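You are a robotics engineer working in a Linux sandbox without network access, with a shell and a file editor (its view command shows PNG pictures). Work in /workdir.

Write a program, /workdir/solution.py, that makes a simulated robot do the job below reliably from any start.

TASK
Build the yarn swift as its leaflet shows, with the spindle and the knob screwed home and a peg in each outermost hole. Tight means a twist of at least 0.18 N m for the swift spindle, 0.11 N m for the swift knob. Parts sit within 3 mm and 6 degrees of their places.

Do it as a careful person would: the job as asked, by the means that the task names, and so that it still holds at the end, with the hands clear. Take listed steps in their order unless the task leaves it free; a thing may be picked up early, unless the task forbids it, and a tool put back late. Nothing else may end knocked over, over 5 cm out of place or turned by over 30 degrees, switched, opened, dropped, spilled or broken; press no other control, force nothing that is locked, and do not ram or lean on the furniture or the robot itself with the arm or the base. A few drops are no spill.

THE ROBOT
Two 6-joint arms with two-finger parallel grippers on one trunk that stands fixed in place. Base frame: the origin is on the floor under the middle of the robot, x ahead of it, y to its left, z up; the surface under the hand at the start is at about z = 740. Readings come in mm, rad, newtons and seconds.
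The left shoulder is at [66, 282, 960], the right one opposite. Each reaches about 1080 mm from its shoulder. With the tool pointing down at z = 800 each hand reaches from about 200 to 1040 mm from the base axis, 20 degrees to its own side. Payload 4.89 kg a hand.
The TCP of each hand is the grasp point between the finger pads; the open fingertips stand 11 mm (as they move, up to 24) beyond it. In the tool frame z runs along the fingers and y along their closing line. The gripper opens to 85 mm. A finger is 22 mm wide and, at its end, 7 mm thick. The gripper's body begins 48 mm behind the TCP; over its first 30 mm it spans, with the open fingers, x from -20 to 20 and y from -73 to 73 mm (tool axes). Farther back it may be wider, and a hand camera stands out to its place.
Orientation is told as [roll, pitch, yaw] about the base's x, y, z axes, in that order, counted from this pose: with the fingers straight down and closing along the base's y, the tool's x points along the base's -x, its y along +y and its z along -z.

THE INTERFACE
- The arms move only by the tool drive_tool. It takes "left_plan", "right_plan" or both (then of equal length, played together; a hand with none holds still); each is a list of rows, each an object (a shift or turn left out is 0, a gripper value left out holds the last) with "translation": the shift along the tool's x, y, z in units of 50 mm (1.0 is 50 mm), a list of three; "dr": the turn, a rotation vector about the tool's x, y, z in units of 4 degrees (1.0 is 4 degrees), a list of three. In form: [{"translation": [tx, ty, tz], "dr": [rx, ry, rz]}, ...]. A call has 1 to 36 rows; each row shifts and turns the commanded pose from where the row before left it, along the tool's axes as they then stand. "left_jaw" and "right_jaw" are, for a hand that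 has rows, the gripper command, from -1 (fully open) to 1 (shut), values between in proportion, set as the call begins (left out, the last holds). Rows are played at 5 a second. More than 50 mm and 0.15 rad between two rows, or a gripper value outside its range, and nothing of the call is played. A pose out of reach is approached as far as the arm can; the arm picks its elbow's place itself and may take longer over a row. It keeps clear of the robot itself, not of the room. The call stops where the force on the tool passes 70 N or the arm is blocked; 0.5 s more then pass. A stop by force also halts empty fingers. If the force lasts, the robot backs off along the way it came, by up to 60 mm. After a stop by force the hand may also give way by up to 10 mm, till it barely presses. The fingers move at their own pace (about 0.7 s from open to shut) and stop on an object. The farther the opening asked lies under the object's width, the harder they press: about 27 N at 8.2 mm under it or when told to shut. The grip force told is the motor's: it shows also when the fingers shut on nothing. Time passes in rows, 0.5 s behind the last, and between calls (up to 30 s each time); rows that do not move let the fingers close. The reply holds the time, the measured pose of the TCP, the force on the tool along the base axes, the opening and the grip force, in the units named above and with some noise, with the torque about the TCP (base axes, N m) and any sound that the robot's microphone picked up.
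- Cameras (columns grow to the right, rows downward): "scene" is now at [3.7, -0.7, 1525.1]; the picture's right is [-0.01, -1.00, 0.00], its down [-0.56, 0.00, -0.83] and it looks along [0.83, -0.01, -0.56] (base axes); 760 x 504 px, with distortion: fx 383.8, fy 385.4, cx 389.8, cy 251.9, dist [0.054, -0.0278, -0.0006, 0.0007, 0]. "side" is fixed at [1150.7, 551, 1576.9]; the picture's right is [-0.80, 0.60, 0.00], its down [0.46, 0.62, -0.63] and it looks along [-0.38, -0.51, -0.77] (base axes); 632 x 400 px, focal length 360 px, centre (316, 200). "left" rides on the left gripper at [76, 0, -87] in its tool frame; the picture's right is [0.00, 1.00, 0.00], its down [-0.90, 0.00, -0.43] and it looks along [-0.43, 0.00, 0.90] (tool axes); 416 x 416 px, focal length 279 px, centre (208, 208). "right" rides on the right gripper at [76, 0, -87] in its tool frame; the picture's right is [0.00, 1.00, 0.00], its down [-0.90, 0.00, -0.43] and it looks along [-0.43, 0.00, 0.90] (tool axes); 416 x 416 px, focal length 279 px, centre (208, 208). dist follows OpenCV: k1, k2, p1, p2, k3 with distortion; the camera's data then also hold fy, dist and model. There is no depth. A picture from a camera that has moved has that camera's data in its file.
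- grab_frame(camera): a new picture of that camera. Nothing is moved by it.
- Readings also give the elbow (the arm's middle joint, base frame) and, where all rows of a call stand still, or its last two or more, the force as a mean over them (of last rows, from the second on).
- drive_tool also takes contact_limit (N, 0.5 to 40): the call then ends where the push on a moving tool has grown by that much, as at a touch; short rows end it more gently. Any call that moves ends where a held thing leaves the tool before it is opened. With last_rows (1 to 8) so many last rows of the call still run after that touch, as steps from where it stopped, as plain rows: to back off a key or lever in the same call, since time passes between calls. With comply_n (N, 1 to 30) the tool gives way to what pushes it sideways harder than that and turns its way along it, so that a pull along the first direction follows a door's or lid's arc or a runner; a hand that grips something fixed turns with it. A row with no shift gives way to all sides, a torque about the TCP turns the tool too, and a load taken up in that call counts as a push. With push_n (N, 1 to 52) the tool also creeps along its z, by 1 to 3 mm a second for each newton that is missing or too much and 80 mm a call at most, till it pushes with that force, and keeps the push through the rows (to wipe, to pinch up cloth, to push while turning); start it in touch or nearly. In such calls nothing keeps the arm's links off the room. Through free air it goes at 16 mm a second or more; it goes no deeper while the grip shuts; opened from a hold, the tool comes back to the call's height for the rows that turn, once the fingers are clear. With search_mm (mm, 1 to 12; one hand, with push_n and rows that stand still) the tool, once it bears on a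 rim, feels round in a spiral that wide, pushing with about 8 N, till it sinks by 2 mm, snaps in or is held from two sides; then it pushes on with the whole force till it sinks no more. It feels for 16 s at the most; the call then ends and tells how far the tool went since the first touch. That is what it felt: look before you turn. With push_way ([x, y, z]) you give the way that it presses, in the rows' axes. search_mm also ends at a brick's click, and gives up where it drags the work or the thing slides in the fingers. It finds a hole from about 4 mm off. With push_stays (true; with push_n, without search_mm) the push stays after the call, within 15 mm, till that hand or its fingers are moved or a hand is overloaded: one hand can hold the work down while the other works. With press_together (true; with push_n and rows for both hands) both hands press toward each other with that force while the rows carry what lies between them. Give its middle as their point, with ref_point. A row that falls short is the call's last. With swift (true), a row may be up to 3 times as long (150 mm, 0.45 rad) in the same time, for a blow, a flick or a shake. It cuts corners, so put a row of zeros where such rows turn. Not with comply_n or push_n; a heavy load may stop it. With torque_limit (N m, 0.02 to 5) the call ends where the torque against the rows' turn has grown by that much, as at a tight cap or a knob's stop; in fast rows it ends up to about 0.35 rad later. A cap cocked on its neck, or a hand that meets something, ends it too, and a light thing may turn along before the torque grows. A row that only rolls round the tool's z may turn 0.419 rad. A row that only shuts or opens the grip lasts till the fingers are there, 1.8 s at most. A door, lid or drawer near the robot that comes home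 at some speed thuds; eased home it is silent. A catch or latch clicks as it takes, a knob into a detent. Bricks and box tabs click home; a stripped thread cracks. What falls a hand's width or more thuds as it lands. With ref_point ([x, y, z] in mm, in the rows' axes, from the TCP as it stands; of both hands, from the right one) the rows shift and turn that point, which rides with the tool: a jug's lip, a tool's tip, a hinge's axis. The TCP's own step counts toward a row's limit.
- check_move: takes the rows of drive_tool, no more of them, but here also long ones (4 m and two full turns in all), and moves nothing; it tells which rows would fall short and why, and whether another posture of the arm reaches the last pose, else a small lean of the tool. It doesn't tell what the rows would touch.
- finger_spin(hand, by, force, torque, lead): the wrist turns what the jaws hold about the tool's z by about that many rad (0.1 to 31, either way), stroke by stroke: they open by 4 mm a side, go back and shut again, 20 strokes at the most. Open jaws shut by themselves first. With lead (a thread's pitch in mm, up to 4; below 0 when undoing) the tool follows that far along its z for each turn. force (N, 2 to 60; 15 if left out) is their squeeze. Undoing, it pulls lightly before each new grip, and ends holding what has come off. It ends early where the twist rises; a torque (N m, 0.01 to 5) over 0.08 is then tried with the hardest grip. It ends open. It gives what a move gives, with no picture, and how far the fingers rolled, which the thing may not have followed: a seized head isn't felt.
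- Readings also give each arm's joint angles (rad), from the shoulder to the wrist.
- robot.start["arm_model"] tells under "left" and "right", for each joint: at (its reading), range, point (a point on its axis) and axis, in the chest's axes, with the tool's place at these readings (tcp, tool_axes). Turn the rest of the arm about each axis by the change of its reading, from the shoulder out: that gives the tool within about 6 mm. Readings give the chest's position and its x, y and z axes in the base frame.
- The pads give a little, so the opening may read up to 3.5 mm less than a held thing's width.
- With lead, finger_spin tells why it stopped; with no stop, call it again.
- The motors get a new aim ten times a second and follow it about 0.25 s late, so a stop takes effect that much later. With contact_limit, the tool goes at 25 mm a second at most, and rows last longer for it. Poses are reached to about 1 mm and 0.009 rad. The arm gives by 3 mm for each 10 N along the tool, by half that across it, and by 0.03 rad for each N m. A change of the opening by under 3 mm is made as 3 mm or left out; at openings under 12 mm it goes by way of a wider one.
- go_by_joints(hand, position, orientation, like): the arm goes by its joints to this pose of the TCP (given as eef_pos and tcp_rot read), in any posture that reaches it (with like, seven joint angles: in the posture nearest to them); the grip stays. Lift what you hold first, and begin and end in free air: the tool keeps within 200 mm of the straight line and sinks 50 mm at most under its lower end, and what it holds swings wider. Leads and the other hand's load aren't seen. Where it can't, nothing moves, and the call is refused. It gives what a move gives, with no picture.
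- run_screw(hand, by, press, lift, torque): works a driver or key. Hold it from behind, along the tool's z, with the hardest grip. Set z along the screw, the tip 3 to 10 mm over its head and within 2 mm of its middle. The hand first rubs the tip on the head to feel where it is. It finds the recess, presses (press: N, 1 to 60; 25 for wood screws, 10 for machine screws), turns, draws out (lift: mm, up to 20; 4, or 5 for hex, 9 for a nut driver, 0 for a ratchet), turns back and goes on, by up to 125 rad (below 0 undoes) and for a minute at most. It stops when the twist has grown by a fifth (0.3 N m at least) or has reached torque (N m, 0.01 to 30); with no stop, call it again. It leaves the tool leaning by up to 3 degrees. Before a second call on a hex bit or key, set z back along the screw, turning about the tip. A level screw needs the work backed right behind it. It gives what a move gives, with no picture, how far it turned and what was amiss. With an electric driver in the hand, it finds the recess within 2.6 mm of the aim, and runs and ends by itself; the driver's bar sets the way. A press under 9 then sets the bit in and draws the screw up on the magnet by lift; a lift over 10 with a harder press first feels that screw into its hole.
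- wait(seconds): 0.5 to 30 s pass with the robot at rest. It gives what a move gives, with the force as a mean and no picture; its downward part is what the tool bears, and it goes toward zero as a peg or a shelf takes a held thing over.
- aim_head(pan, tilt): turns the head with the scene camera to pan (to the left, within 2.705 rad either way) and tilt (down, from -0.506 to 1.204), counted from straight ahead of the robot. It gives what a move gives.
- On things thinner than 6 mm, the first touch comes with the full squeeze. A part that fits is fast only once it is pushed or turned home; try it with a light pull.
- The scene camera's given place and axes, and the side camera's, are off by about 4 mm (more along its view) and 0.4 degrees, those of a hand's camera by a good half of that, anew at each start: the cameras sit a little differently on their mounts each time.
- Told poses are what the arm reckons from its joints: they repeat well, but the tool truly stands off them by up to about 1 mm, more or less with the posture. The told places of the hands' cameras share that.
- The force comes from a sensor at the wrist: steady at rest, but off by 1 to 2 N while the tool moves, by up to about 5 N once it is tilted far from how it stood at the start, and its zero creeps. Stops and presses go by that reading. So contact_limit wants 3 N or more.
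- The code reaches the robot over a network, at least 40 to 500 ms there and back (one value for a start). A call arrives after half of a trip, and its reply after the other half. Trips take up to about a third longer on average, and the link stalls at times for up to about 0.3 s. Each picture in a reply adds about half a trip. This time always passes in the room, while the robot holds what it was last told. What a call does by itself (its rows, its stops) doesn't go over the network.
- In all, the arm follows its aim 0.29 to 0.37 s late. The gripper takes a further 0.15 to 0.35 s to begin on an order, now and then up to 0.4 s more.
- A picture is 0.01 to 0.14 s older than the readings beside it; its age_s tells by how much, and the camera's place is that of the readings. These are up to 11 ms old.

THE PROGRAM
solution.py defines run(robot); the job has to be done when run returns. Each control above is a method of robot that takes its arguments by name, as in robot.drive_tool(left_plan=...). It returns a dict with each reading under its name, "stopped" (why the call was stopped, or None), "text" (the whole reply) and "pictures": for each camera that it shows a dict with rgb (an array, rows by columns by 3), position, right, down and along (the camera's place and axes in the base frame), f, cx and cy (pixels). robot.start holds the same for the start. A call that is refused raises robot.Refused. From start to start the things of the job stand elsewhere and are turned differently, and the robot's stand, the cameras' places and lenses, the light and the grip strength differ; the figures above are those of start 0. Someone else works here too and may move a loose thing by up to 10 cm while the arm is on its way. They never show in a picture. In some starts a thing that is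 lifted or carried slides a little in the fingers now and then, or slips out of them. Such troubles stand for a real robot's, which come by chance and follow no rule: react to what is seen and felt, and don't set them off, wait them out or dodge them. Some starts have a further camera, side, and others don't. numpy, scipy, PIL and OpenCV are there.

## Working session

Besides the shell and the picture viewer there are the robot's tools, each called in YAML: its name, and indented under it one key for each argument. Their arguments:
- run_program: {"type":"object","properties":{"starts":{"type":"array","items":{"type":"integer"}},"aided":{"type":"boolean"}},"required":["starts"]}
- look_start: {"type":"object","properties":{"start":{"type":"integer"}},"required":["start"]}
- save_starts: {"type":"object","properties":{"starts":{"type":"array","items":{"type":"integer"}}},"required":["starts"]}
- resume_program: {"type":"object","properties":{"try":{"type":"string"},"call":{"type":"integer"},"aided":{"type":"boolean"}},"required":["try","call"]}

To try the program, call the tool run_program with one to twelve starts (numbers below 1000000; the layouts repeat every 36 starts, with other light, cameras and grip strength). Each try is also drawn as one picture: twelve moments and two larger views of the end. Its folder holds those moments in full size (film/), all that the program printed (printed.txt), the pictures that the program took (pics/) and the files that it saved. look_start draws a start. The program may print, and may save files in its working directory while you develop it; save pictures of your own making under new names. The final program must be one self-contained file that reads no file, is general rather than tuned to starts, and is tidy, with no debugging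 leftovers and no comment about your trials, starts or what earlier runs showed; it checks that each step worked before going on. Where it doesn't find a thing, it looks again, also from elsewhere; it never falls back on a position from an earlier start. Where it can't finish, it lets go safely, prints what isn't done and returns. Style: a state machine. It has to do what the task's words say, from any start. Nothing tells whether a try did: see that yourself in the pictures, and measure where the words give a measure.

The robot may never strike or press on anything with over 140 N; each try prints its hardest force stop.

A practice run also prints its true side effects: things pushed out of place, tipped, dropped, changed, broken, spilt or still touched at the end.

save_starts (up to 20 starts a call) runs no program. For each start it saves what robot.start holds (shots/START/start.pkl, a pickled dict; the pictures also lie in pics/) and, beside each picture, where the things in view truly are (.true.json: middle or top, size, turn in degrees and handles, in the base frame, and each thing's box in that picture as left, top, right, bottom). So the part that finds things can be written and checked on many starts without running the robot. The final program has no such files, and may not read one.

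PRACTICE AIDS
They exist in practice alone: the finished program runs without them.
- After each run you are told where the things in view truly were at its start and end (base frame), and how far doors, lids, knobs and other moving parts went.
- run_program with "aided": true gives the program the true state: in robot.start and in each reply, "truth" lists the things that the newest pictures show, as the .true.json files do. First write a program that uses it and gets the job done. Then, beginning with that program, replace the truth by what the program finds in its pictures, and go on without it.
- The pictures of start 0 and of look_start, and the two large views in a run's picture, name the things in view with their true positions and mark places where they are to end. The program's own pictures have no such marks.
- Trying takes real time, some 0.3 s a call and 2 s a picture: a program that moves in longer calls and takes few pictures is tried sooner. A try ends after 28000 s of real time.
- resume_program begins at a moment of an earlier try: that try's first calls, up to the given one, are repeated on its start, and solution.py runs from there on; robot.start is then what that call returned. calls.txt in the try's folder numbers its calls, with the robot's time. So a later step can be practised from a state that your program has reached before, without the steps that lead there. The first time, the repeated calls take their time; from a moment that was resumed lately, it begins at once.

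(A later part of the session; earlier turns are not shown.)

```bash
cd /workdir; cat src/g_skills.py
```

```text
# --------------------------------------------------------------------------
# Skills: looking, picking, placing and screwing
# --------------------------------------------------------------------------

NUDGES = np.vstack([np.zeros((2, 3)), ring(1.2, 0, 5), ring(2.2, 0, 7)])  # tried in turn where a part does not go in
# A light push (N) and the shifts, along and across the carrier, under which a part finds its way off a rim.
NOTCH_SWAY = 3, ((0, 0), (1, 0), (1, 1), (0, 1), (-1, 1), (-1, 0), (-1, -1), (0, -1), (1, -1), (1, 0), (0, 0), (0, 0))
PEG_SWAY = 5, tuple((along, 0) for along in (0, 1, 2, 2, 1, 0, -1, -2, -2, -1, 0, 0))
SLIDES = (0, 0), (5, 0), (10, 0), (0, 12), (0, -12), (3, 25), (3, -25)  # in the fingers: mm down, degrees round
ARM_SWINGS = np.array([0] + [way * angle for angle in (3, 6, 9, 13, 18, 24, 31, 38) for way in (1, -1)]) * DEG


@dataclass
class Seat:
    """A part's place on the part that carries it, or on the board if there is none.

    Coming down, the part meets its hole or notch at the height entry and is let go at the height drop.
    Should it come down on the rim, the hand feels round for the hole; a carrier too loose for that has a sway.
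    """
    carrier: Part
    offset: np.ndarray
    entry: float = 0.0
    drop: float = 0.0
    sway: tuple = None

    @property
    def pose(self):
        return self.carrier.pose @ self.offset if self.carrier else self.offset

    def goals(self, shape):
        return goals_at(shape, [(moved(self.pose, UP * self.drop), 0.0)])


class Worker:
    def __init__(self, robot):
        self.robot, self.scene = robot, Scene()
        self.hands = [Hand(robot, "left", 1), Hand(robot, "right", -1)]
        self.planner = Planner(self.scene, self.hands)
        self.pressing = None  # the hand that holds the feet down
        self.variants = itertools.cycle((0, 1, -1))  # each survey looks from elsewhere than the last

    # Moving

    def park(self, hand):
        if not hand.is_parked:
            self.go(hand, hand.rest)

    def go(self, hand, end, gap=None):
        """Takes the hand through free air. The fingers open on the way if there is room, else at its end."""
        gap = hand.gap if gap is None else gap
        opens_late = gap > hand.gap + 1 and self.planner.room(hand, hand.tool, gap) < 12
        for on_the_way in [hand.gap] if opens_late else [gap, min(gap, hand.gap)]:
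            route = self.planner.path(hand, end, on_the_way)
            if route:
                break
        else:
            raise Setback(f"there is no clear way for the {hand.name} hand")
        hand.drive(*route, step=25 if hand.held else 45, gap=on_the_way if abs(on_the_way - hand.gap) > 1 else None)
        if norm(hand.tool[:3, 3] - end[:3, 3]) > 2:
            hand.drive(end)
        if norm(hand.tool[:3, 3] - end[:3, 3]) > 5:
            raise Setback(f"the {hand.name} hand fell short")
        if gap > on_the_way + 1:
            hand.set_gap(gap)

    def travel(self, hand, end, gap=None):
        other = self.planner.other(hand)
        if other is not self.pressing and not other.held:
            self.park(other)
        self.go(hand, end, gap)

    # Looking

    def picture(self, hand):
        reply = self.robot.grab_frame(camera=hand.name)
        return View(reply["pictures"][hand.name], hand.camera, self.scene.board, hand)

    def pictures_from(self, hand, tools):
        views = []
        for tool in tools:
            self.travel(hand, tool, None if hand.held else WIDEST)
            views.append(self.picture(hand))
        return views

    def look_at(self, part, count=2):
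        """Close pictures of a part, by the hand that sees it best."""
        distance = 250 if part.shape.is_bar else 215 if part.shape is PEG else 190
        if part.shape.is_bar:
            points = carry(part.pose, grid((-0.5, 0, 0.5), (-0.5, 0.5), [0]) * part.shape.size)
        else:
            points = carry(part.pose, part.shape.surface[::len(part.shape.surface) // 12])
        points += (part.position + 2 * UP) - points.mean(0)
        options = [(*self.planner.viewpoints(hand, points, distance, count, [part], -0.2 * part.shape.is_bar), hand)
                   for hand in self.hands]
        cost, tools, hand = min(options, key=lambda option: option[0] + 0.7 * option[2].is_parked)
        if not np.isfinite(cost):
            raise Setback(f"the {part.name} lies where the hands cannot look at it", part)
        return self.pictures_from(hand, tools)

    def overview(self, hand, variant=0):
        """Pictures from above of the hand's half of the board; each variant looks from elsewhere."""
        tools = []
        for x, y in ((-110, 330), (90, 330), (90, 110), (-110, 110)):
            point = self.scene.board.position + [x, y * hand.side, 0]
            for lean in range(15 * (x > 0), 50, 8):
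                rotation = turn(LEFT * -lean * DEG) @ turn(UP * variant * 1.1 * hand.side) @ TOOL_DOWN
                eye = CAMERA_MOUNT[:3, 3] + (400 - 20 * variant) * CAMERA_MOUNT[:3, :3] @ unit([0, -0.22, 1])
                tool = pose(point - rotation @ eye, rotation)
                if Posture(hand.side, tool).reachable and self.planner.room(hand, tool, WIDEST) > 20:
                    tools.append(tool)
                    break
        return self.pictures_from(hand, tools)

    def calibrate(self, hand, views):
        """Learns how the hand's camera really sits, from a bar seen from five sides."""
        scene = self.scene
        for shape in (ARM, CROSS_FOOT)[::hand.side]:
            target = Part("bar", shape)
            if search(target, views, [], scene.board) > 0.7 and abs(target.axis[2]) > 0.99:
                break
        else:
            raise Setback("no bar lies flat for checking the camera")
        target.pose = rested(target, scene.board)
        tools = []
        for azimuth, back, height in ((-100, 30, 165), (-50, 90, 215), (0, 30, 165), (50, 90, 215), (100, 30, 165)):
            options = [pose(target.position + [-back - more, 0, height], turn(UP * azimuth * DEG) @ TOOL_DOWN)
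                       for more in (0, 40, 80)]
            tools += [tool for tool in options if Posture(hand.side, tool).reachable][:1]
        if fit([target], self.pictures_from(hand, tools), (), RESTING, (10, 8, 5, 3, 2, 2), hand.camera) < 0.7:
            hand.camera.correction = np.eye(4)
            raise Setback(f"the {hand.name} camera could not be checked")

    def find_missing(self, views):
        """Looks for the parts whose places are not known, on the board and on top of other things."""
        scene = self.scene
        for part in scene.loose():
            finds = []
            for lift in (0, 20, 45, 70) if part.pose is None else ():
                finds.append((search(part, views, scene.things(scene.leaflet), scene.board, lift), part.pose))
                if finds[-1][0] > 0.72:
                    break
            if finds:
                part.pose = max(finds, key=first)[1]

    def survey(self, views=None):
        """Brings the whole scene up to date."""
        scene = self.scene
        for variant in itertools.islice(self.variants, 3):
            views = views or [view for hand in self.hands for view in self.overview(hand, variant)]
            if scene.built and self.refit_swift(views) < GOOD_FIT:
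                self.find_swift(views)
            for part in scene.loose():
                if part.pose is not None and self.refit(part, best_views(views, part.position)) < GOOD_FIT:
                    part.pose = None
            if scene.holder.pose is not None:
                self.refit(scene.holder, best_views(views, scene.holder.position))
            self.find_missing(views)
            missing = [part for part in scene.parts if part.pose is None]
            if not missing:
                return views
            views = None
        raise Setback(f"the {missing[0].name} is nowhere to be seen")

    def others(self, *parts):
        scene = self.scene
        return scene.things(scene.leaflet, scene.board, *parts, *(hand.held for hand in self.hands))

    def refit(self, part, views, *without):
        """Fits a part that should lie as it did, within a few mm of where it is believed to be."""
        return fit([part], views, self.others(part, *without), (3, 3, *RESTING[2:5], 0.05), (8, 5, 3, 2))

    def refit_swift(self, views):
        """Fits what is built: the feet with what is fast on them, then the arms, which turn freely."""
        foot, built = self.scene.foot, self.scene.built
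        turning = [part for part in built if part.shape in (ARM, PEG)]
        fast, fits = [part for part in built if part not in turning], []
        level = UP * (rested(foot, self.scene.board)[2, 3] - foot.position[2])
        for shift, reaches, least, doubt in ((2, (5, 3, 2), 40, 0.0), (15, (16, 10, 5, 3, 2), 80, 0.08)):
            trial = [Part(part.name, part.shape, moved(part.pose, level)) for part in fast]
            leeway = (shift, shift, 0.2, *RESTING[3:5], shift / 60)
            score = fit(trial, views, self.others(*built) + turning, leeway, reaches, least=least)
            fits.append((score - doubt, trial))
            if fits[-1][0] > 0.75:
                break
        score, trial = max(fits, key=first)
        if score > GOOD_FIT - 0.1:
            for part in turning:
                part.pose = moved(part.pose, trial[0].position - foot.position)
            for part, fitted in zip(fast, trial):
                part.pose = fitted.pose
        poses, trials = [part.pose for part in turning], []
        for angle in ARM_SWINGS if turning else ():
            for part, at in zip(turning, poses):
                part.pose = turned(at, turn(UP * angle), foot.position)
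            trials.append((fit(turning, views, self.others(), (0.005, 0.005, *RESTING[2:])),
                           [part.pose for part in turning]))
            if trials[-1][0] > 0.65:
                break
        for part, at in zip(turning, max(trials + [(GOOD_FIT - 0.1, poses)], key=first)[1]):
            part.pose = at
        return score

    def find_swift(self, views):
        """Looks for what is built, should it have been moved as a whole."""
        scene, trials = self.scene, []
        poses, cells = [part.pose for part in scene.built], work_area(scene.board)
        for shape, height in ((SWIFT_FOOT, 18), (ARM, 72)):
            known = [part for part in scene.loose() if part.pose is not None]
            image = colour_map(views, shape.colour, cells, [BOARD_TOP + height], known)
            for x, y, yaw in peaks(image, cells, *shape.size[:2], np.arange(0, np.pi, 3 * DEG), 3):
                change = turned(np.eye(4), turn(UP * wrap(yaw - bearing(poses[0][:3, 0]), np.pi / 2)), poses[0][:3, 3])
                for part, at in zip(scene.built, poses):
                    part.pose = moved(change @ at, [x - poses[0][0, 3], y - poses[0][1, 3], 0])
                trials.append((self.refit_swift(views), [part.pose for part in scene.built]))
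        score, found = max(trials, key=first, default=(0.0, poses))
        for part, at in zip(scene.built, found if score > GOOD_FIT else poses):
            part.pose = at

    def locate(self, part):
        """Finds out from close by how a loose part lies."""
        scene = self.scene
        for _ in range(4):
            if part.pose is None:
                self.survey()
            views, before = self.look_at(part, 3 if part.shape in (SPINDLE, KNOB) else 2), part.pose
            lift = max(carry(before, part.shape.surface)[:, 2].min() - ground(scene.board, part.position), 0)
            yaw = bearing(before[:3, 0] if part.shape.is_bar else before[:3, 2])
            for _ in range(3):
                spot = part.middle
                score = recognise(part, views, self.others(part), scene.board, spot, yaw, lift)
                if norm((part.middle - spot)[:2]) < 4:
                    break
            if score > GOOD_FIT + 0.1 and norm(part.position - before[:3, 3]) < 20:
                part.misses.clear()
                return
            if score < GOOD_FIT + 0.1:
                part.misses.append(before[:3, 3])
                search(part, views, self.others(part), scene.board)
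        raise Setback(f"the {part.name} could not be made out", part)

    def height_in_seat(self, part, seat, views, heights=(0.0,)):
        """How far above its seat the part is seen to sit, or None if it is not there or is askew."""
        trials = []
        for height in {*heights, seat.entry / 2, seat.entry}:
            trial = Part(part.name, part.shape, moved(seat.pose, UP * height))
            trials.append((fit([trial], views, self.others(part), (2, 2, 5, 0.04, 0.04, 0.04), (6, 4, 3, 2)), trial))
        score, best = max(trials, key=first)
        error = best.position - seat.pose[:3, 3]
        askew = angle_between(best.axis, seat.pose[:3, 2]) > (2.5 if part.shape.is_bar else 8) * DEG
        if score > GOOD_FIT and norm(error[:2]) < (5 if part.shape in (SPINDLE, PEG) else 2.5) and not askew:
            return error[2]
        return None

    # Picking and placing

    def grasp(self, move):
        """Checks once more that the part is there, and shuts the fingers on it."""
        hand, part, grip = move.hand, move.part, move.grip
        self.planner.tried.append((hand, part.pose @ inverse(grip.at)))
        self.travel(hand, backed(part.pose @ inverse(grip.at), APPROACH), move.opening)
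        seen = Part(part.name, part.shape, part.pose)
        score = fit([seen], [self.picture(hand)], self.others(part), (0.4, 0.4, 0.4, 1e-5, 1e-5, 0.02), (8, 5, 3, 2))
        if score < GOOD_FIT - 0.1 or norm(seen.position - part.position) > 5:
            raise Setback(f"the {part.name} is not where it was")
        part.pose = moved(seen.pose, UP * (part.position[2] - seen.position[2]))
        tool = part.pose @ inverse(grip.at)
        hand.drive(backed(tool, 30))
        if hand.drive(tool, step=4, contact_limit=6) and norm(hand.tool[:3, 3] - tool[:3, 3]) > 2:
            hand.drive(backed(tool, APPROACH), step=15)
            raise Setback(f"the fingers met something on their way to the {part.name}")
        hand.set_gap(0)
        if not -3.5 < hand.gap - grip.width < 2.5:
            hand.set_gap(move.opening)
            hand.drive(backed(tool, APPROACH), step=15)
            raise Setback(f"the fingers did not get the {part.name} right")
        held, hand.origin = inverse(hand.tool) @ part.pose, part.pose
        held[1, 3] = grip.at[1, 3]
        hand.take(part, pose(held[:3, 3], grip.at[:3, :3]))

    def pick(self, move):
        self.grasp(move)
        self.lift(move.hand)

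    def shove(self, part):
        """Pushes a part that cannot be gripped where it lies into the open; tells whether there was a way."""
        plan = None if self.scene.in_holder(part) else self.planner.shove(part)
        if plan:
            hand, tool, shift = plan
            self.planner.tried.append((hand, tool))
            self.travel(hand, backed(tool, APPROACH), 0.0)
            hand.drive(backed(tool, 20), step=4, contact_limit=6)
            hand.drive(tool, step=2, contact_limit=4)
            if norm(hand.tool[:3, 3] - tool[:3, 3]) < 3:
                hand.drive(moved(hand.aim, shift), step=4, contact_limit=8)
                part.pose = moved(part.pose, (hand.tool - tool)[:3, 3] * [1, 1, 0] - 3 * unit(shift))
                hand.drive(moved(hand.aim, -3 * unit(shift)))
            self.withdraw(hand, APPROACH)
        return bool(plan)

    def turn_over(self, give, take):
        self.pick(give)
        self.travel(give.hand, give.goal @ inverse(give.hand.grip))
        self.refit_grip(give.hand, self.picture(give.hand))
        self.grasp(take)
        self.release(give.hand)
        self.put_down(take.hand, take.goal)

    def lift(self, hand):
        """Raises the held part to where it can be carried, and off the spindle if it is on it."""
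        part, spindle = hand.held, self.scene.spindle
        rise = CARRY_HEIGHT
        if spindle in self.scene.built and norm((part.position - spindle.position)[:2]) < 25:
            rise = max(spindle.position[2] + 60 - carry(part.pose, part.shape.surface)[:, 2].min(), 10)
        hand.drive(moved(hand.aim, UP * rise), step=10)

    def refit_grip(self, hand, view):
        """Sees how the held part sits; it may have slid along the pads or swung between them."""
        part, believed, closing = hand.held, hand.held.pose, hand.tool[:3, 1]

        def fitted(guess, leeway, frame):
            part.pose = guess
            return fit([part], [view], (), leeway, frame=frame), part.pose

        leeway = (1.5, 0.6, 0.4, 0.005, 0.015, 0.005) if part.shape.is_bar else (0.5, 0.6, 0.4, 0.005, 0.008, 0.005)
        score, at = fitted(hand.tool @ hand.taken, leeway, hand.tool[:3, :3] @ hand.level)
        at = at if score > GOOD_FIT - 0.1 else believed
        pads = backed(hand.tool, 5 - fingertip(hand.gap))[:3, 3]
        slid = [fitted(moved(turned(believed, turn(closing * angle * DEG), pads), -UP * slide),
                       (2.5, 0.7, 4, 0.005, 0.08, 0.005), axes(UP, np.cross(closing, UP)))
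                for slide, angle in (SLIDES if score < 0.8 else ())]
        better, other = max(slid, key=first, default=(0.0, at))
        if better > max(score + 0.16, GOOD_FIT + 0.1):
            at, hand.taken = other, inverse(hand.tool) @ other
        hand.grip, part.pose = inverse(hand.tool) @ at, at

    def sight(self, hand, seat, hover):
        """From over the seat and from beside it, sees where the held part and the seat are to each other."""
        mouth = seat.pose[:3, 3] + UP * (seat.entry + hand.held.shape.surface[:, 2].min())

        def off_view(tool):
            x, y, z = carry(inverse(tool @ CAMERA_MOUNT), mouth[None])[0]
            return abs(abs(x / z) - 0.22) + abs(y / z + 0.3)

        asides = sorted((moved(hover, shift) for shift in ring(62, 10, 12)), key=off_view)
        asides = (tool for tool in asides if Posture(hand.side, tool).reachable and self.planner.is_clear(hand, tool))
        views = self.pictures_from(hand, [*itertools.islice(asides, 1), hover])
        self.refit_grip(hand, views[-1])
        if self.refit_swift(views) < GOOD_FIT - 0.1 and hand.held.shape is not PEG:
            raise Setback("the swift is not where it was")
        if hand.held.shape is PEG:
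            arm = Part("arm", ARM, seat.carrier.pose)
            if fit([arm], views, self.others(seat.carrier), (1.5, 1.5, 1, 0.003, 0.02, 0.02)) < GOOD_FIT - 0.15:
                raise Setback("the arm is not where it was")
            return arm.pose @ seat.offset
        return seat.pose

    def aim_at(self, hand, at):
        """Brings the held part to a pose, its lower end as exactly as the arm's steps allow."""
        hand.drive(at @ inverse(hand.grip), step=10)
        end = np.array([[0, 0, hand.held.shape.surface[:, 2].min()]])
        for _ in range(2):
            error = (carry(at, end) - carry(hand.held.pose, end))[0] * [1, 1, 0]
            if np.abs(error).max() > 0.55:
                hand.drive(moved(hand.aim, np.round(error)))

    def lower(self, hand, height, step):
        """Goes straight down till the held part is at this height or touches; tells whether it touched."""
        way = hand.held.position[2] - height
        return way > 0.5 and hand.drive(moved(hand.aim, -UP * way), step=step, contact_limit=4)

    def come_down(self, hand, seat, level):
        """Lowers the held part from just over its seat, whose height is level; tells whether it went in."""
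        part, bottom = hand.held, level + (seat.drop - 1 if seat.drop else -4)
        home = level + seat.drop + min((seat.entry - seat.drop) / 2, 3)
        if not self.lower(hand, level + max(seat.entry - 6, seat.drop - 1), 1.0):
            self.lower(hand, bottom, 2.0)
        if part.position[2] > home and seat.sway:
            force, shifts = seat.sway
            hand.press_down(force, shifts @ seat.carrier.pose[:3, :2].T)
            if part.position[2] < level - 4:
                hand.drive(moved(hand.aim, UP * (level - 3 - part.position[2])), step=3)
        elif part.position[2] > home:
            touch = part.position[2]
            hand.press_down(8, np.zeros((6, 3)))
            if home < part.position[2] < touch - 3:
                self.lower(hand, bottom, 2.0)
            if part.position[2] > home:
                hand.press_down(8, np.zeros((1, 3)), search_mm=4)
        return part.position[2] < home

    def set_in(self, hand, seat, goal):
        """Brings the held part down into its seat, turned as in goal. A try that fails may shift the seat."""
        part = hand.held
        twist = pose(rotation=seat.pose[:3, :3].T @ goal[:3, :3])
        for nudge in NUDGES if seat.sway else NUDGES[:3]:
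            hover = moved(seat.pose @ twist, UP * max(seat.entry + 22, CARRY_HEIGHT)) @ inverse(hand.grip)
            at = self.sight(hand, seat, hover) @ twist
            tool = moved(at, UP * (seat.drop + 2)) @ inverse(hand.grip)
            if not Posture(hand.side, tool).reachable or self.planner.room(hand, tool, hand.gap, part) < -2:
                raise Setback(f"the {part.name} has shifted too far in the fingers")
            self.aim_at(hand, moved(at, UP * (seat.entry + 4) + nudge))
            if self.come_down(hand, seat, at[2, 3]):
                return
            hand.drive(moved(hand.aim, UP * (at[2, 3] + seat.entry + 8 - part.position[2])), step=8)
        raise Setback(f"the {part.name} does not go into its place")

    def release(self, hand):
        part, width = hand.held, hand.gap
        inside = fingertip(width) - carry(hand.grip, part.shape.surface[::3])[:, 2].min()
        hand.let_go(width + 10)
        self.withdraw(hand, min(max(inside + 10, 25), 75))

    def withdraw(self, hand, distance):
        hand.drive(backed(hand.aim, distance), step=15)

    def put_down(self, hand, goal):
        part = hand.held
        self.travel(hand, moved(goal, UP * CARRY_HEIGHT) @ inverse(hand.grip))
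        self.refit_grip(hand, self.picture(hand))
        into_holder = self.scene.in_holder(Part(part.name, part.shape, goal))
        for nudge in NUDGES:
            self.aim_at(hand, moved(goal, UP * (19 if into_holder else 9) + nudge))
            self.lower(hand, goal[2, 3] - 8, 1.5)
            if not into_holder or part.position[2] < goal[2, 3] + 5:
                break
            hand.drive(moved(hand.aim, UP * 7), step=8)
        self.release(hand)
        part.pose = goal

    # Screwing

    def press_feet(self, hand, tool):
        above = moved(tool, 4 * UP)
        self.planner.tried.append((hand, tool))
        self.travel(hand, backed(above, 70), 0.0)
        self.pressing = hand
        hand.drive(backed(above, 20), step=15)
        too_early = hand.drive(above, step=4, contact_limit=5)
        if too_early or not hand.drive(moved(tool, -6 * UP), step=1.5, contact_limit=4):
            raise Setback("the fingers did not come down on the foot")
        hand.press_down(15, np.zeros((8, 3)), push_stays=True)

    def free_feet(self):
        hand, self.pressing = self.pressing, None
        if hand:
            hand.drive(moved(hand.aim, 5 * UP), backed(moved(hand.aim, 5 * UP), 70), step=15)
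            self.park(hand)

    def screw(self, part, depth, lead, torque, undo=False):
        """One hand holds the feet while the other turns the part down; tells whether it came tight.

        The fingertips reach depth below the part's middle.
        """
        scene, width = self.scene, part.shape.band[2]

        def place():
            return np.append(scene.foot.position[:2], part.position[2] - depth + fingertip(width))

        options = []
        for hand in self.hands:
            tool = with_roll(hand.side, place(), -UP, 0.0)
            cost, press = self.planner.hold(self.planner.other(hand), tool)
            options.append((cost + Posture(hand.side, backed(tool, APPROACH)).strain(), hand, tool, press))
        cost, hand, tool, press = min(options, key=first)
        if not np.isfinite(cost):
            raise Setback(f"there is no room to hold the feet and turn the {part.name}")
        self.press_feet(self.planner.other(hand), press)
        self.travel(hand, backed(tool, 65), width + 16)
        self.refit_swift([self.picture(hand)])
        tool = pose(place(), tool[:3, :3])
        hand.drive(backed(tool, 35))
        if hand.drive(tool, step=4, contact_limit=6):
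            self.withdraw(hand, 65)
            raise Setback(f"the fingers met something on their way to the {part.name}")
        if undo:
            hand.spin(-4 * np.pi, -lead, 0.5)
        tight = any(hand.spin(by, lead, torque) for by in (28, 20, 14))
        self.withdraw(hand, 75)
        self.free_feet()
        return tight
```

```bash
cd /workdir; cat src/h_job.py; cat dev/trace.py; cat /tmp/t4.py /tmp/t5.py dev/t_seat.py
```

```text
# --------------------------------------------------------------------------
# The job, as a state machine
# --------------------------------------------------------------------------

class State(Enum):
    """The value of each state says what is still to do in it."""
    SURVEY = "find the parts"
    CHOOSE_SITE = "choose a place on the board"
    FOOT = "lay down the swift foot"
    CROSS_FOOT = "lay the cross foot into it"
    SPINDLE = "stand the spindle in the feet"
    TIGHTEN_SPINDLE = "screw the spindle home"
    LOWER_WASHER = "put on the lower washer"
    LOWER_ARM = "put on the lower arm"
    UPPER_ARM = "put on the upper arm"
    UPPER_WASHER = "put on the upper washer"
    KNOB = "start the knob on the spindle"
    TIGHTEN_KNOB = "screw the knob home"
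    PEGS = "stand a peg in each outermost hole"
    INSPECT = "check the swift"
    DONE = "nothing"


MAX_SETBACKS = 7  # in one state
# Heights over the swift foot's middle: as the part stands on its thread, and screwed home.
SPINDLE_HEIGHTS, KNOB_HEIGHTS = (44.5, 38.5), (90.0, 83.0)
SPINDLE_TORQUE, KNOB_TORQUE = 0.27, 0.17


class Job(Worker):
    def __init__(self, robot):
        super().__init__(robot)
        self.seats = {}  # of the built parts
        self.state_of = {}  # in which each of them was put in
        self.calibrated, self.cocked = [], False
        self.state, self.setbacks = State.SURVEY, Counter()

    def run(self):
        while self.state is not State.DONE:
            try:
                self.state = getattr(self, "do_" + self.state.name.lower())()
            except (Setback, self.robot.Refused) as setback:
                if not self.recover(setback):
                    return self.give_up()
        print("The yarn swift is built.")

    # The states. Each returns the next one, or raises a Setback.

    def do_survey(self):
        scene = self.scene
        for hand in self.hands:
            self.park(hand)
        self.robot.aim_head(pan=0.1 * (-1) ** self.setbacks[self.state] * self.setbacks[self.state], tilt=0.75)
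        picture = self.robot.grab_frame(camera="scene")["pictures"]["scene"]
        if find_board(scene.board, View(picture, Camera(), scene.board)) < 0.3:
            raise Setback("the board is not to be seen")
        scene.leaflet.pose, views = scene.board.pose, []
        for hand in self.hands:
            own = self.overview(hand)
            if hand not in self.calibrated:
                self.calibrate(hand, own)
                self.calibrated.append(hand)
            views += own
        fit([scene.board], views, (), RESTING)
        scene.leaflet.pose = scene.board.pose
        views = self.survey(views)
        tell_feet_apart(scene.foot, scene.cross_foot, views, self.others(scene.foot, scene.cross_foot))
        find_holder(scene.holder, scene.pegs, views, self.others())
        return State.CHOOSE_SITE

    def do_choose_site(self):
        self.scene.choose_site()
        return State.FOOT

    def do_foot(self):
        scene, foot = self.scene, self.scene.foot
        self.clear_site(foot)
        seat = Seat(None, scene.site)
        move = self.fetch(foot, seat)
        self.put_down(move.hand, move.goal)
        self.locate(foot)
        if foot.axis[2] < 0.999 or norm(foot.position - scene.site[:3, 3]) > 15:
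            raise Setback("the swift foot does not lie flat in its place")
        self.record(foot, seat)
        return State.CROSS_FOOT

    def do_cross_foot(self):
        scene = self.scene
        if norm(scene.foot.position - scene.site[:3, 3]) > 25:
            scene.built.clear()
            self.survey()
            return State.CHOOSE_SITE
        self.clear_site(scene.cross_foot)
        self.install(scene.cross_foot, Seat(scene.foot, CROSSWISE, entry=18, drop=3, sway=NOTCH_SWAY))
        return State.SPINDLE

    def do_spindle(self):
        self.install(self.scene.spindle, self.on_axis(SPINDLE_HEIGHTS[0], entry=9))
        return State.TIGHTEN_SPINDLE

    def do_tighten_spindle(self):
        self.tighten(self.scene.spindle, SPINDLE_HEIGHTS, depth=24, lead=1.0, torque=SPINDLE_TORQUE)
        return State.LOWER_WASHER

    def do_lower_washer(self):
        self.install(self.nearest(self.scene.washers), self.on_axis(43, entry=44))
        return State.LOWER_ARM

    def do_lower_arm(self):
        arm = max(self.loose_of(self.scene.arms), key=lambda part: part.axis[2])
        self.install(arm, self.on_axis(55, entry=36))
        return State.UPPER_ARM

    def do_upper_arm(self):
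        self.align_arms()
        lower = next(arm for arm in self.scene.arms if arm in self.scene.built)
        self.install(self.nearest(self.scene.arms), Seat(lower, CROSSWISE, entry=28, drop=3))
        return State.UPPER_WASHER

    def do_upper_washer(self):
        self.install(self.nearest(self.scene.washers), self.on_axis(67, entry=20))
        return State.KNOB

    def do_knob(self):
        self.align_arms()
        self.install(self.scene.knob, self.on_axis(KNOB_HEIGHTS[0], entry=4))
        return State.TIGHTEN_KNOB

    def do_tighten_knob(self):
        self.tighten(self.scene.knob, KNOB_HEIGHTS, depth=6, lead=1.25, torque=KNOB_TORQUE)
        return State.PEGS

    def do_pegs(self):
        self.align_arms()
        self.install(*self.next_peg())
        if self.loose_of(self.scene.pegs):
            self.setbacks[State.PEGS] = 0
            return State.PEGS
        return State.INSPECT

    def do_inspect(self):
        self.refit_swift(self.look_at(self.scene.built[4], 3))
        self.align_arms()
        views = [view for hand in self.hands for view in self.overview(hand)]
        self.refit_swift(views)
        state = self.check_built(views)
        for hand in self.hands:
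            self.park(hand)
        return state or State.DONE

    # What the states have in common

    def on_axis(self, height, entry):
        return Seat(self.scene.foot, pose(UP * height), entry)

    def loose_of(self, parts):
        return [part for part in parts if part not in self.scene.built]

    def nearest(self, parts):
        """Of these, the loose part that the growing swift would hem in first."""
        return min(self.loose_of(parts), key=self.scene.room_for_swift)

    def clear_site(self, but):
        for _ in range(8):
            if not self.scene.in_the_way(but):
                return
            part = self.scene.in_the_way(but)[0]
            self.locate(part)
            self.put_aside(part)
        raise Setback("the place for the swift does not come clear")

    def record(self, part, seat):
        self.scene.built.append(part)
        self.seats[part], self.state_of[part] = seat, self.state

    def next_peg(self):
        """The next peg and its hole. Opposite holes follow each other, to keep the arms level."""
        holes = [Seat(arm, face_up(arm.axis) @ pose((end * PEG_RADIUS, 0, 43.5)), entry=14, sway=PEG_SWAY)
                 for arm in self.scene.arms for end in (1, -1)]
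        pegs = self.loose_of(self.scene.pegs)
        taken = [peg.position for peg in self.scene.pegs if peg not in pegs]
        holes = [hole for hole in holes if all(norm(hole.pose[:3, 3] - place) > 30 for place in taken)]
        for peg, hole in itertools.product(pegs, holes):
            if norm(peg.position - hole.pose[:3, 3]) < 20:
                return peg, hole
        holes = sorted(holes, key=lambda hole: sum(other.carrier is hole.carrier for other in holes))

        def effort(peg, hole):
            return min(sum(max(norm(place[:2] - [60, 420 * side]) - 800, 0) ** 2
                           for place in (peg.position, hole.pose[:3, 3])) for side in (1, -1))

        return min(itertools.permutations(pegs), key=lambda order: sum(map(effort, order, holes)))[0], holes[0]

    def places_aside(self, part, upper):
        """Where the part may be put aside, with its axis as near to upper as it can rest: [(pose, cost)].

        A bar that lies on its side is put on its edge, so that it tips over the right way.
        """
        shape, flat = part.shape, face_up(upper)[:3, :3]
        if shape.is_bar:
            rolls = (0,) if abs(part.axis[2]) > abs(part.pose[2, 1]) else (48, -48)
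            ways = [turn(UP * yaw * DEG) @ turn(AHEAD * roll * DEG) @ flat
                    for yaw in range(0, 180, 30) for roll in rolls]
        elif shape is WASHER or shape is KNOB and upper[2] > 0.7:
            ways = [np.eye(3)]
        else:
            ways = [turn(UP * yaw * DEG) @ turn(LEFT * np.pi / 2) for yaw in range(0, 360, 45)]
        return [place for way in ways for place in self.scene.free_places(part, way)]

    def direct_move(self, part, seat):
        """The move that brings the part into its seat, or None. The knob is turned at once, so it is held straight."""
        grips = [grip for grip in grips_on(part) if not (part.shape is KNOB and grip.lean)]
        return self.planner.move(part, seat.goals(part.shape), seat.entry + 25, grips)

    def way_on(self, part, at, seat):
        """The cost of the next move towards the seat, were the part put aside at this pose."""
        here, part.pose = part.pose, at
        if part.shape is KNOB and at[2, 2] < 0.5:
            move = self.planner.move(part, goals_at(KNOB, self.places_aside(part, UP)), CARRY_HEIGHT, grips_on(part))
        else:
            move = self.direct_move(part, seat)
        part.pose = here
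        return move.cost if move else 12.0

    def move_aside(self, part, seat):
        """The move that puts the part down at a free spot, or None; with a seat, so that the way on is easy."""
        on_side = part.shape.is_bar and abs(part.axis[2]) < abs(part.pose[2, 1])
        uppers = (UP, AHEAD) if part.shape is KNOB else [seat.pose[:3, 2] if seat and on_side else part.axis]
        for upper in uppers:
            places = self.places_aside(part, upper)
            if seat and not on_side:
                places = [(at, cost + self.way_on(part, at, seat)) for at, cost in places]
            for grips in (grips_on(part), end_grips(part)):
                move = self.planner.move(part, goals_at(part.shape, places), CARRY_HEIGHT, grips)
                if move:
                    return move
        return None

    def put_aside(self, part, seat=None, depth=0):
        """Puts the part aside; or moves what keeps the fingers from it; or slides it to where they have room."""
        hindrance, room = self.planner.hindrance(part)
        move = self.move_aside(part, seat) if room > -1 or depth else None
        if move:
            self.pick(move)
            self.put_down(move.hand, move.goal)
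        elif self.swing_arms_from(part):
            self.put_aside(part, seat, depth)
            self.align_arms()
        elif room < 30 and depth < 2:
            self.locate(hindrance)
            self.put_aside(hindrance, None, depth + 1)
        elif not self.shove(part):
            raise Setback(f"the fingers cannot get at the {part.name}")

    def fetch(self, part, seat):
        """Picks the part up by a grip that fits its seat, first moving whatever stands against that."""
        for attempt in range(5):
            self.locate(part)
            free = self.planner.hindrance(part)[1] > -1
            move = self.direct_move(part, seat) if free else None
            if move and move.cost < 6 + 4 * attempt:
                self.pick(move)
                return move
            moves = None
            if free and part.shape.is_bar and part.axis @ seat.pose[:3, 2] < -0.7:
                moves = self.planner.handover(part, goals_at(part.shape, self.places_aside(part, seat.pose[:3, 2])))
            if moves:
                self.turn_over(*moves)
            else:
                self.put_aside(part, seat)
        raise Setback(f"no grip was found for the {part.name}")

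    def install(self, part, seat):
        """Brings a part into its seat, unless it is there already, and sees that it sits."""
        if norm(part.position - seat.pose[:3, 3]) > 12 or not self.is_seated(part, seat):
            move = self.fetch(part, seat)
            self.set_in(move.hand, seat, move.goal)
            if part.shape is KNOB:
                move.hand.spin(2 * np.pi, 1.25, KNOB_TORQUE)
                self.withdraw(move.hand, APPROACH)
            else:
                self.release(move.hand)
            if not self.is_seated(part, seat):
                raise Setback(f"the {part.name} does not sit right", part)
        self.record(part, seat)

    def is_seated(self, part, seat):
        before, part.pose = part.pose, seat.pose
        views = self.look_at(part)
        self.refit_swift(views)
        height = self.height_in_seat(part, seat, views)
        threaded = part.shape in (KNOB, SPINDLE)
        seated = height is not None and (-9 if threaded else -4) < height < (2 if part.shape.is_bar else 3.5)
        part.pose = moved(seat.pose, UP * height * threaded) if seated else before
        return seated

    def tighten(self, part, heights, **thread):
        """Screws a part down till the twist is reached, and sees that it has gone all the way."""
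        undo, self.cocked = self.cocked, False
        tight = self.screw(part, undo=undo, **thread)
        seat = self.on_axis(heights[1], entry=heights[0] - heights[1])
        views = self.look_at(part, 3)
        self.refit_swift(views)
        height = self.height_in_seat(part, seat, views)
        if height is None:
            raise Setback(f"the {part.name} does not stand straight")
        if height > 3 or not tight:
            part.pose, self.cocked = moved(seat.pose, UP * height), tight
            raise Setback(f"the {part.name} is not screwed home")
        part.pose, self.seats[part] = seat.pose, seat

    def align_arms(self):
        """Turns the arms back over the feet where they have swung away."""
        self.turn_arms(bearing(self.scene.foot.pose[:3, 0]), np.pi, 2 * DEG)

    def swing_arms_from(self, part):
        """Turns the arms so that a part near them lies midway between two; tells whether that was needed."""
        offset = part.position - self.scene.foot.position
        near = norm(offset) < 280 and any(arm in self.scene.built for arm in self.scene.arms)
        return near and self.turn_arms(bearing(offset) + np.pi / 4, np.pi / 2, 10 * DEG)

    def turn_arms(self, goal, period, tolerance):
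        """Turns the built arms to a bearing, give or take a period; tells whether they had to be turned."""
        scene = self.scene
        arms = [part for part in scene.built if part.shape is ARM]
        for attempt in range(6):
            error = wrap(goal - bearing(arms[0].pose[:3, 0]), period)
            if abs(error) < tolerance:
                return attempt > 0
            change = turned(np.eye(4), turn(UP * np.clip(error, -0.5, 0.5)), arms[0].position)
            hand, tool = self.planner.turning(arms, change)
            self.travel(hand, backed(tool, APPROACH), 46.0)
            if hand.drive(tool, step=4, contact_limit=6):
                self.withdraw(hand, APPROACH)
                raise Setback("the fingers met something on their way to the arm")
            hand.set_gap(24.0)
            hand.drive(*(turned(tool, turn(turn_vector(change[:3, :3]) * share), arms[0].position)
                         for share in (0.25, 0.5, 0.75, 1)), step=4)
            hand.set_gap(44.0)
            self.withdraw(hand, APPROACH)
            for part in scene.built:
                if part.shape in (ARM, PEG):
                    part.pose = change @ part.pose
            self.refit_swift(self.look_at(arms[0]))
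        raise Setback("the arms do not stay where they are turned")

    def check_built(self, views):
        """Takes the parts that have left their seats off the list; returns the state that puts them back."""
        scene = self.scene
        for part in scene.built[:0:-1]:
            covered = part.shape is not PEG and part is not scene.built[-1]
            if covered or self.refit(Part(part.name, part.shape, part.pose), views, part) > GOOD_FIT:
                continue
            if not self.is_seated(part, self.seats[part]):
                scene.built.remove(part)
                part.pose = None
                self.survey()
                return self.check_built(views) or self.state_of[part]
        return None

    # When things go wrong

    def make_safe(self):
        """Frees the feet, puts down whatever is held, and parks the hands."""
        self.free_feet()
        for hand in self.hands:
            if hand.held:
                self.lift(hand)
                part = hand.held
                goals = goals_at(part.shape, self.places_aside(part, part.axis) + [(hand.origin, 4.0)])
                cost, goal = self.planner.delivery(hand, part, Grip(hand.grip, hand.gap, 0, 0), goals, CARRY_HEIGHT, 0)
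                if np.isfinite(cost):
                    self.put_down(hand, goal)
                else:
                    self.lower(hand, TABLE_TOP, 4.0)
                    self.release(hand)
            elif not hand.is_parked and hand.tool[2, 3] < 930:
                self.withdraw(hand, 30)
        for hand in self.hands:
            self.park(hand)

    def recover(self, setback):
        """Gets the hands clear and looks at everything afresh; tells whether to go on."""
        while True:
            print(f"Setback while trying to {self.state.value}: {setback}")
            self.setbacks[self.state] += 1
            if self.setbacks[self.state] > MAX_SETBACKS:
                return False
            try:
                if getattr(setback, "part", None) in self.scene.loose():
                    setback.part.pose = None
                self.make_safe()
                if self.state is not State.SURVEY:
                    self.state = self.check_built(self.survey()) or self.state
                return True
            except (Setback, self.robot.Refused) as further:
                setback = further

    def give_up(self):
        try:
            self.make_safe()
        except (Setback, self.robot.Refused) as setback:
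            print(f"The hands could not be parked: {setback}")
        states = list(State)
        print("Not done: " + "; ".join(state.value for state in states[states.index(self.state):-1]) + ".")


def run(robot):
    Job(robot).run()
# ---- development hook: logs to trace.txt, saves views
import time as _time, pickle as _pickle, traceback as _tb
np.set_printoptions(precision=1, suppress=True, linewidth=170)
_LOG = []; _VIEWS = []; _TRUTH = {}; _T0 = _time.process_time(); _J = [None]; _N = [0]; _SIM = [0]
def _log(*a): _LOG.append(f"[c{_N[0]} v{len(_VIEWS)} t{_SIM[0]:.0f} cpu{_time.process_time()-_T0:.0f}] " + " ".join(str(x) for x in a))
def _p(at): return 'None' if at is None else f"{at[:3,3]} tilt{angle_between(at[:3,2],UP)/DEG:.1f} yaw{bearing(at[:3,0])/DEG:.1f}"
class _Spy:
    def __init__(s, r): s.r = r; s.start = r.start; s.Refused = r.Refused
    def __getattr__(s, n):
        def f(**k):
            if _SIM[0] > LIMIT: raise TimeoutError('dev limit')
            _N[0] += 1; rep = getattr(s.r, n)(**k); _SIM[0] = rep.get('time', _SIM[0])
            if n == 'finger_spin': _log('   spin', k, '->', rep['stopped'], rep.get('fingers rolled'), 'z', rep[k['hand']+'_eef_pos'][2])
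            elif 'search_mm' in k: _log('   FEEL', rep['stopped'], [l for l in rep['text'].split('\n') if 'first touch' in l], 'z %.1f' % [h for h in _J[0].hands if h.name + '_plan' in k][0].tool[2, 3], [rep[h + '_eef_pos'] for h in ('left', 'right') if h + '_plan' in k])
            elif rep.get('stopped') and 'as was asked' not in rep['stopped']: _log('   STOP', rep['stopped'])
            if rep.get('heard'): _log('   HEARD', rep['heard'])
            if n == 'grab_frame': s.pic = rep['pictures'][k['camera']]; s.truth = rep.get('truth')
            return rep
        return f
def _true(part):
    T = _J[0].robot.truth
    if not T or part.pose is None: return ''
    c = [t for t in T if t['name'].split()[-1] == part.name.split()[-1]]
    if not c: return ''
    t = min(c, key=lambda t: norm(np.array(t['centre']) - part.position))
    return f" | truth-est {np.array(t['centre']) - part.position} tilt{t['tilt']} yaw{t['yaw']}"
def _wrap(cls, name, after=None, before=None):
    old = getattr(cls, name)
    def new(self, *a, **k):
        if before: before(self, *a, **k)
        r = old(self, *a, **k)
        if after: after(self, r, *a, **k)
        return r
    setattr(cls, name, new)
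def _pic(s, v, h):
    _VIEWS.append(dict(pic={k: x for k, x in s.robot.pic.items() if k != 'rgb'}, green=(h.camera.green, h.camera.brightness), cam=h.name, corr=h.camera.correction, tool=h.tool, gap=h.gap, state=s.state.name, truth=s.robot.truth,
        held=s.scene.parts.index(h.held) if h.held else None, poses=[p.pose for p in s.scene.parts + [s.scene.holder, s.scene.board]], built=[s.scene.parts.index(p) for p in s.scene.built]))
_wrap(Worker, 'picture', _pic)
_wrap(Worker, 'calibrate', lambda s, r, h, v: _log('calibrated', h.name, h.camera.correction[:3, 3], turn_vector(h.camera.correction[:3, :3]) / DEG))
_wrap(Worker, 'survey', lambda s, r, *a: _log('survey', '; '.join(f"{p.name} {p.position.round()} t{angle_between(p.axis,UP)/DEG:.0f}" for p in s.scene.loose())))
_wrap(Worker, 'locate', lambda s, r, p: _log(' located', p.name, _p(p.pose), _true(p)))
_wrap(Worker, 'pick', lambda s, r, m: _log(' picked gap', m.hand.gap), lambda s, m: _log(' pick', m.part.name, m.hand.name, f'lean{m.grip.lean/DEG:.0f} cost{m.cost:.1f} open{m.opening:.0f} grip', m.grip.at[:3, 3], 'goal', _p(m.goal)))
_wrap(Worker, 'refit_swift', lambda s, r, v: _log(f'  swift {r:.2f}', _p(s.scene.foot.pose), _true(s.scene.foot), *[f'armyaw{bearing(p.pose[:3,0])/DEG:.1f}' for p in s.scene.built[4:5]]))
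def _g0(s, h, v): s._g = h.grip
_wrap(Worker, 'refit_grip', lambda s, r, h, v: _log('  grip change', h.grip[:3, 3] - s._g[:3, 3], turn_vector(h.grip[:3, :3] @ s._g[:3, :3].T) / DEG, 'score %.2f' % fit([Part('', h.held.shape, h.held.pose)], [v], (), FIXED, (2,)), _true(h.held)), _g0)
_wrap(Worker, 'aim_at', lambda s, r, h, at: _log('  aimed err', h.held.position - at[:3, 3], 'at', at[:3, 3]))
_wrap(Worker, 'lower', lambda s, r, h, z, st: _log(f'  lower to {z:.1f}: touched {r} z {h.held.position[2]:.1f}'))
_wrap(Worker, 'height_in_seat', lambda s, r, p, seat, *a: _log(' height_in_seat', p.name, r if r is None else round(r, 1), _true(p)))
_wrap(Worker, 'press_feet', lambda s, r, h, t: _log(' pressing', h.name, _p(h.tool), 'off', h.tool[:3, 3] - t[:3, 3]))
_wrap(Worker, 'turn_over', None, lambda s, g, t: _log(' turn over', g.hand.name, g.grip.at[:3, 3], t.hand.name, t.grip.at[:3, 3]))
_wrap(Worker, 'come_down', lambda s, r, h, seat, z: _log(f'  came down {r} {h.held.position[2] - z:.1f}'))
_wrap(Job, 'put_aside', None, lambda s, p, *a: _log(' put aside', p.name))
_wrap(Planner, 'turning', lambda s, r, a, c: _log(' align by %.1f' % (turn_vector(c[:3, :3])[2] / DEG)))
_wrap(Scene, 'choose_site', lambda s, r: _log('site', _p(s.site), [p.name for p in s.in_the_way(s.foot)]))
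_wrap(Job, 'recover', None, lambda s, e: _log('SETBACK', e))
for _s in State:
    if _s is not State.DONE: _wrap(Job, 'do_' + _s.name.lower(), None, lambda s: (_log('==', s.state.name), _snap(s)))
_SNAPS = []
def _snap(j):
    sc = j.scene; al = sc.parts + [sc.holder, sc.board, sc.leaflet]
    _SNAPS.append(dict(call=_N[0], state=j.state.name, poses=[p.pose for p in al], built=[al.index(p) for p in sc.built], site=sc.site,
        seats={al.index(p): (al.index(s.carrier) if s.carrier else None, s.offset, s.entry, s.drop, j.state_of[p].name) for p, s in j.seats.items()},
        cams=[(h.camera.correction, h.camera.green, h.camera.brightness) for h in j.hands], tools=[(h.tool, h.aim, h.gap) for h in j.hands]))
RESUME = None; LIMIT = 1850
def run(robot):
    if RESUME:
        sn = _pickle.loads(RESUME)
        for h, (t, a, g) in zip(('left', 'right'), sn['tools']):
            robot.start.setdefault(h + '_eef_pos', t[:3, 3]); robot.start.setdefault(h + '_finger_gap', g)
            robot.start.setdefault(h + '_tcp_rot', Rotation.from_matrix(t[:3, :3] @ TOOL_DOWN).as_euler('xyz'))
    j = _J[0] = Job(_Spy(robot)); j.robot.truth = None
    if RESUME:
        sc = j.scene; al = sc.parts + [sc.holder, sc.board, sc.leaflet]; _N[0] = sn['call']
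        for p, at in zip(al, sn['poses']): p.pose = at
        sc.built = [al[i] for i in sn['built']]; sc.site = sn['site']; j.state = State[sn['state']]
        for i, (c, o, e, d, st) in sn['seats'].items(): j.seats[al[i]] = Seat(None if c is None else al[c], o, e, d); j.state_of[al[i]] = State[st]
        for h, c, t in zip(j.hands, sn['cams'], sn['tools']): h.camera.correction, h.camera.green, h.camera.brightness = c; h.track(t[1])
    try: j.run()
    except Exception: _log(_tb.format_exc()); print('CRASH', _tb.format_exc()[-200:])
    finally:
        _log('end rss', __import__('resource').getrusage(0).ru_maxrss // 1024); open('trace.txt', 'w').write('\n'.join(_LOG) + '\n'); _pickle.dump(dict(views=_VIEWS, snaps=_SNAPS), open('trace.pkl', 'wb'))
import sys; sys.path.insert(0,'/workdir/dev')
import data,tr,numpy as np,cv2
S=data.lib(); np.set_printoptions(precision=1,suppress=True)
ims=[]
for n in ('026_start40','026_start66'):
    r=tr.Run(S,n); grp=(62,63)
    sc=r.scene(64); vs=[r.view(i,sc) for i in grp]; low=sc.built[4]; at=low.pose@S.CROSSWISE; up=[a for a in sc.arms if a is not low][0]
    print([(t['name'],t['centre'],t['tilt'],t['yaw']) for t in r.v[63]['truth'] if 'arm' in t['name']], low.position, S.angle_between(low.axis,S.UP)/S.DEG)
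    for h in (0,14,28):
        t=S.Part('',S.ARM,S.moved(at,S.UP*h)); s=S.fit([t],vs,sc.built,(2,2,5,.04,.04,.04),(6,4,3,2))
        print(grp,h,'%.2f'%s,t.position-at[:3,3],'%.1f'%(S.angle_between(t.axis,at[:3,2])/S.DEG), S.turn_vector(at[:3,:3].T@t.pose[:3,:3])/S.DEG)
    for v in vs: ims.append(tr.wire(S,v,[S.Part('',S.ARM,at)],1))
cv2.imwrite('/workdir/view/m.png',np.hstack(ims)[...,::-1])
import sys; sys.path.insert(0,'/workdir/dev')
import data,tr,numpy as np,cv2
S=data.lib(); np.set_printoptions(precision=2,suppress=True,linewidth=150)
ims=[]
for n in ('026_start40','026_start66'):
    r=tr.Run(S,n); sc=r.scene(64); at=sc.built[4].pose@S.CROSSWISE
    for i in (62,63):
        v=r.view(i,sc); pts=S.carry(at,S.grid((-140,-110,-60,60,110,140),[8],[-8])); px=v.project(pts)[0].round().astype(int)
        print(n,i,'green',v.camera.green,v.camera.brightness.round())
        for x,y in px[::2]: print('  ',v.rgb[y,x],v.chroma[y,x],v.brightness[y,x].round(2),v.likeness('pale')[y,x].round(2),v.likeness('white')[y,x].round(2))
        ims.append(np.vstack([v.likeness('pale'),v.likeness('white')])*255)
cv2.imwrite('/workdir/view/m.png',np.hstack(ims))
# scores of the seat check with the part there (+) and, in the views of the step before, not there (-)
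import sys,glob,re; sys.path.insert(0,'/workdir/dev')
import data,tr,numpy as np,cv2,collections
S=data.lib(); np.set_printoptions(precision=2,suppress=True,linewidth=200)
R=collections.defaultdict(list)
NEXT={'CROSS_FOOT':(S.SPINDLE,44.5,0),'TIGHTEN_SPINDLE':(S.WASHER,43,0),'LOWER_WASHER':(S.ARM,55,0),'LOWER_ARM':(S.ARM,55,1),'UPPER_ARM':(S.WASHER,67,0),'UPPER_WASHER':(S.KNOB,90,0)}
THIS={'CROSS_FOOT':(S.CROSS_FOOT,0,1),'SPINDLE':(S.SPINDLE,43,0),'TIGHTEN_SPINDLE':(S.SPINDLE,38.5,0),'LOWER_WASHER':(S.WASHER,43,0),'LOWER_ARM':(S.ARM,55,0),'UPPER_ARM':(S.ARM,55,1),'UPPER_WASHER':(S.WASHER,67,0),'KNOB':(S.KNOB,88,0),'TIGHTEN_KNOB':(S.KNOB,83,0)}
for d in sorted(glob.glob('/workdir/runs/02[246]_*')):
    r=tr.Run(S,d.split('/')[-1]); L=open(d+'/trace.txt').read().split('\n')
    for a,b in zip(L,L[1:]):
        m=re.search(r' v(\d+) .*height_in_seat (\w+)',a)
        if not m or ('==' not in b and '_start60' not in d): continue
        i=int(m[1]); st=r.v[i-1]['state']; n=3 if 'TIGHTEN' in st else 2
        if i>=len(r.v): continue
        sc=r.scene(i); vs=[r.view(k,sc) for k in range(i-n,i)]; built=[sc.parts[k] for k in r.v[i-1]['built']]
        def score(shape,h,cross,others):
            base=sc.built[4].pose if cross and shape is S.ARM else sc.foot.pose@S.pose(S.UP*h)
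            t=S.Part('',shape,base@(S.CROSSWISE if cross else np.eye(4)))
            return S.fit([t],vs,others,(2,2,5,.04,.04,.04),(6,4,3,2))
        if st=='PEGS':
            p=sc.built[-1]
            if p.shape is S.PEG: R['PEGS+'].append(S.fit([S.Part('',S.PEG,p.pose)],vs,sc.built[:-1],(2,2,5,.04,.04,.04),(6,4,3,2)))
            continue
        if st in THIS and sc.built[-1].shape is THIS[st][0]: R[st+'+'].append(score(*THIS[st],sc.built[:-1]))
        if st in NEXT: R['after '+st+'-'].append(score(*NEXT[st],sc.built))
for k,v in R.items(): v=np.sort(v); print(k,len(v),v[:5],np.median(v).round(2),v[-4:])
```

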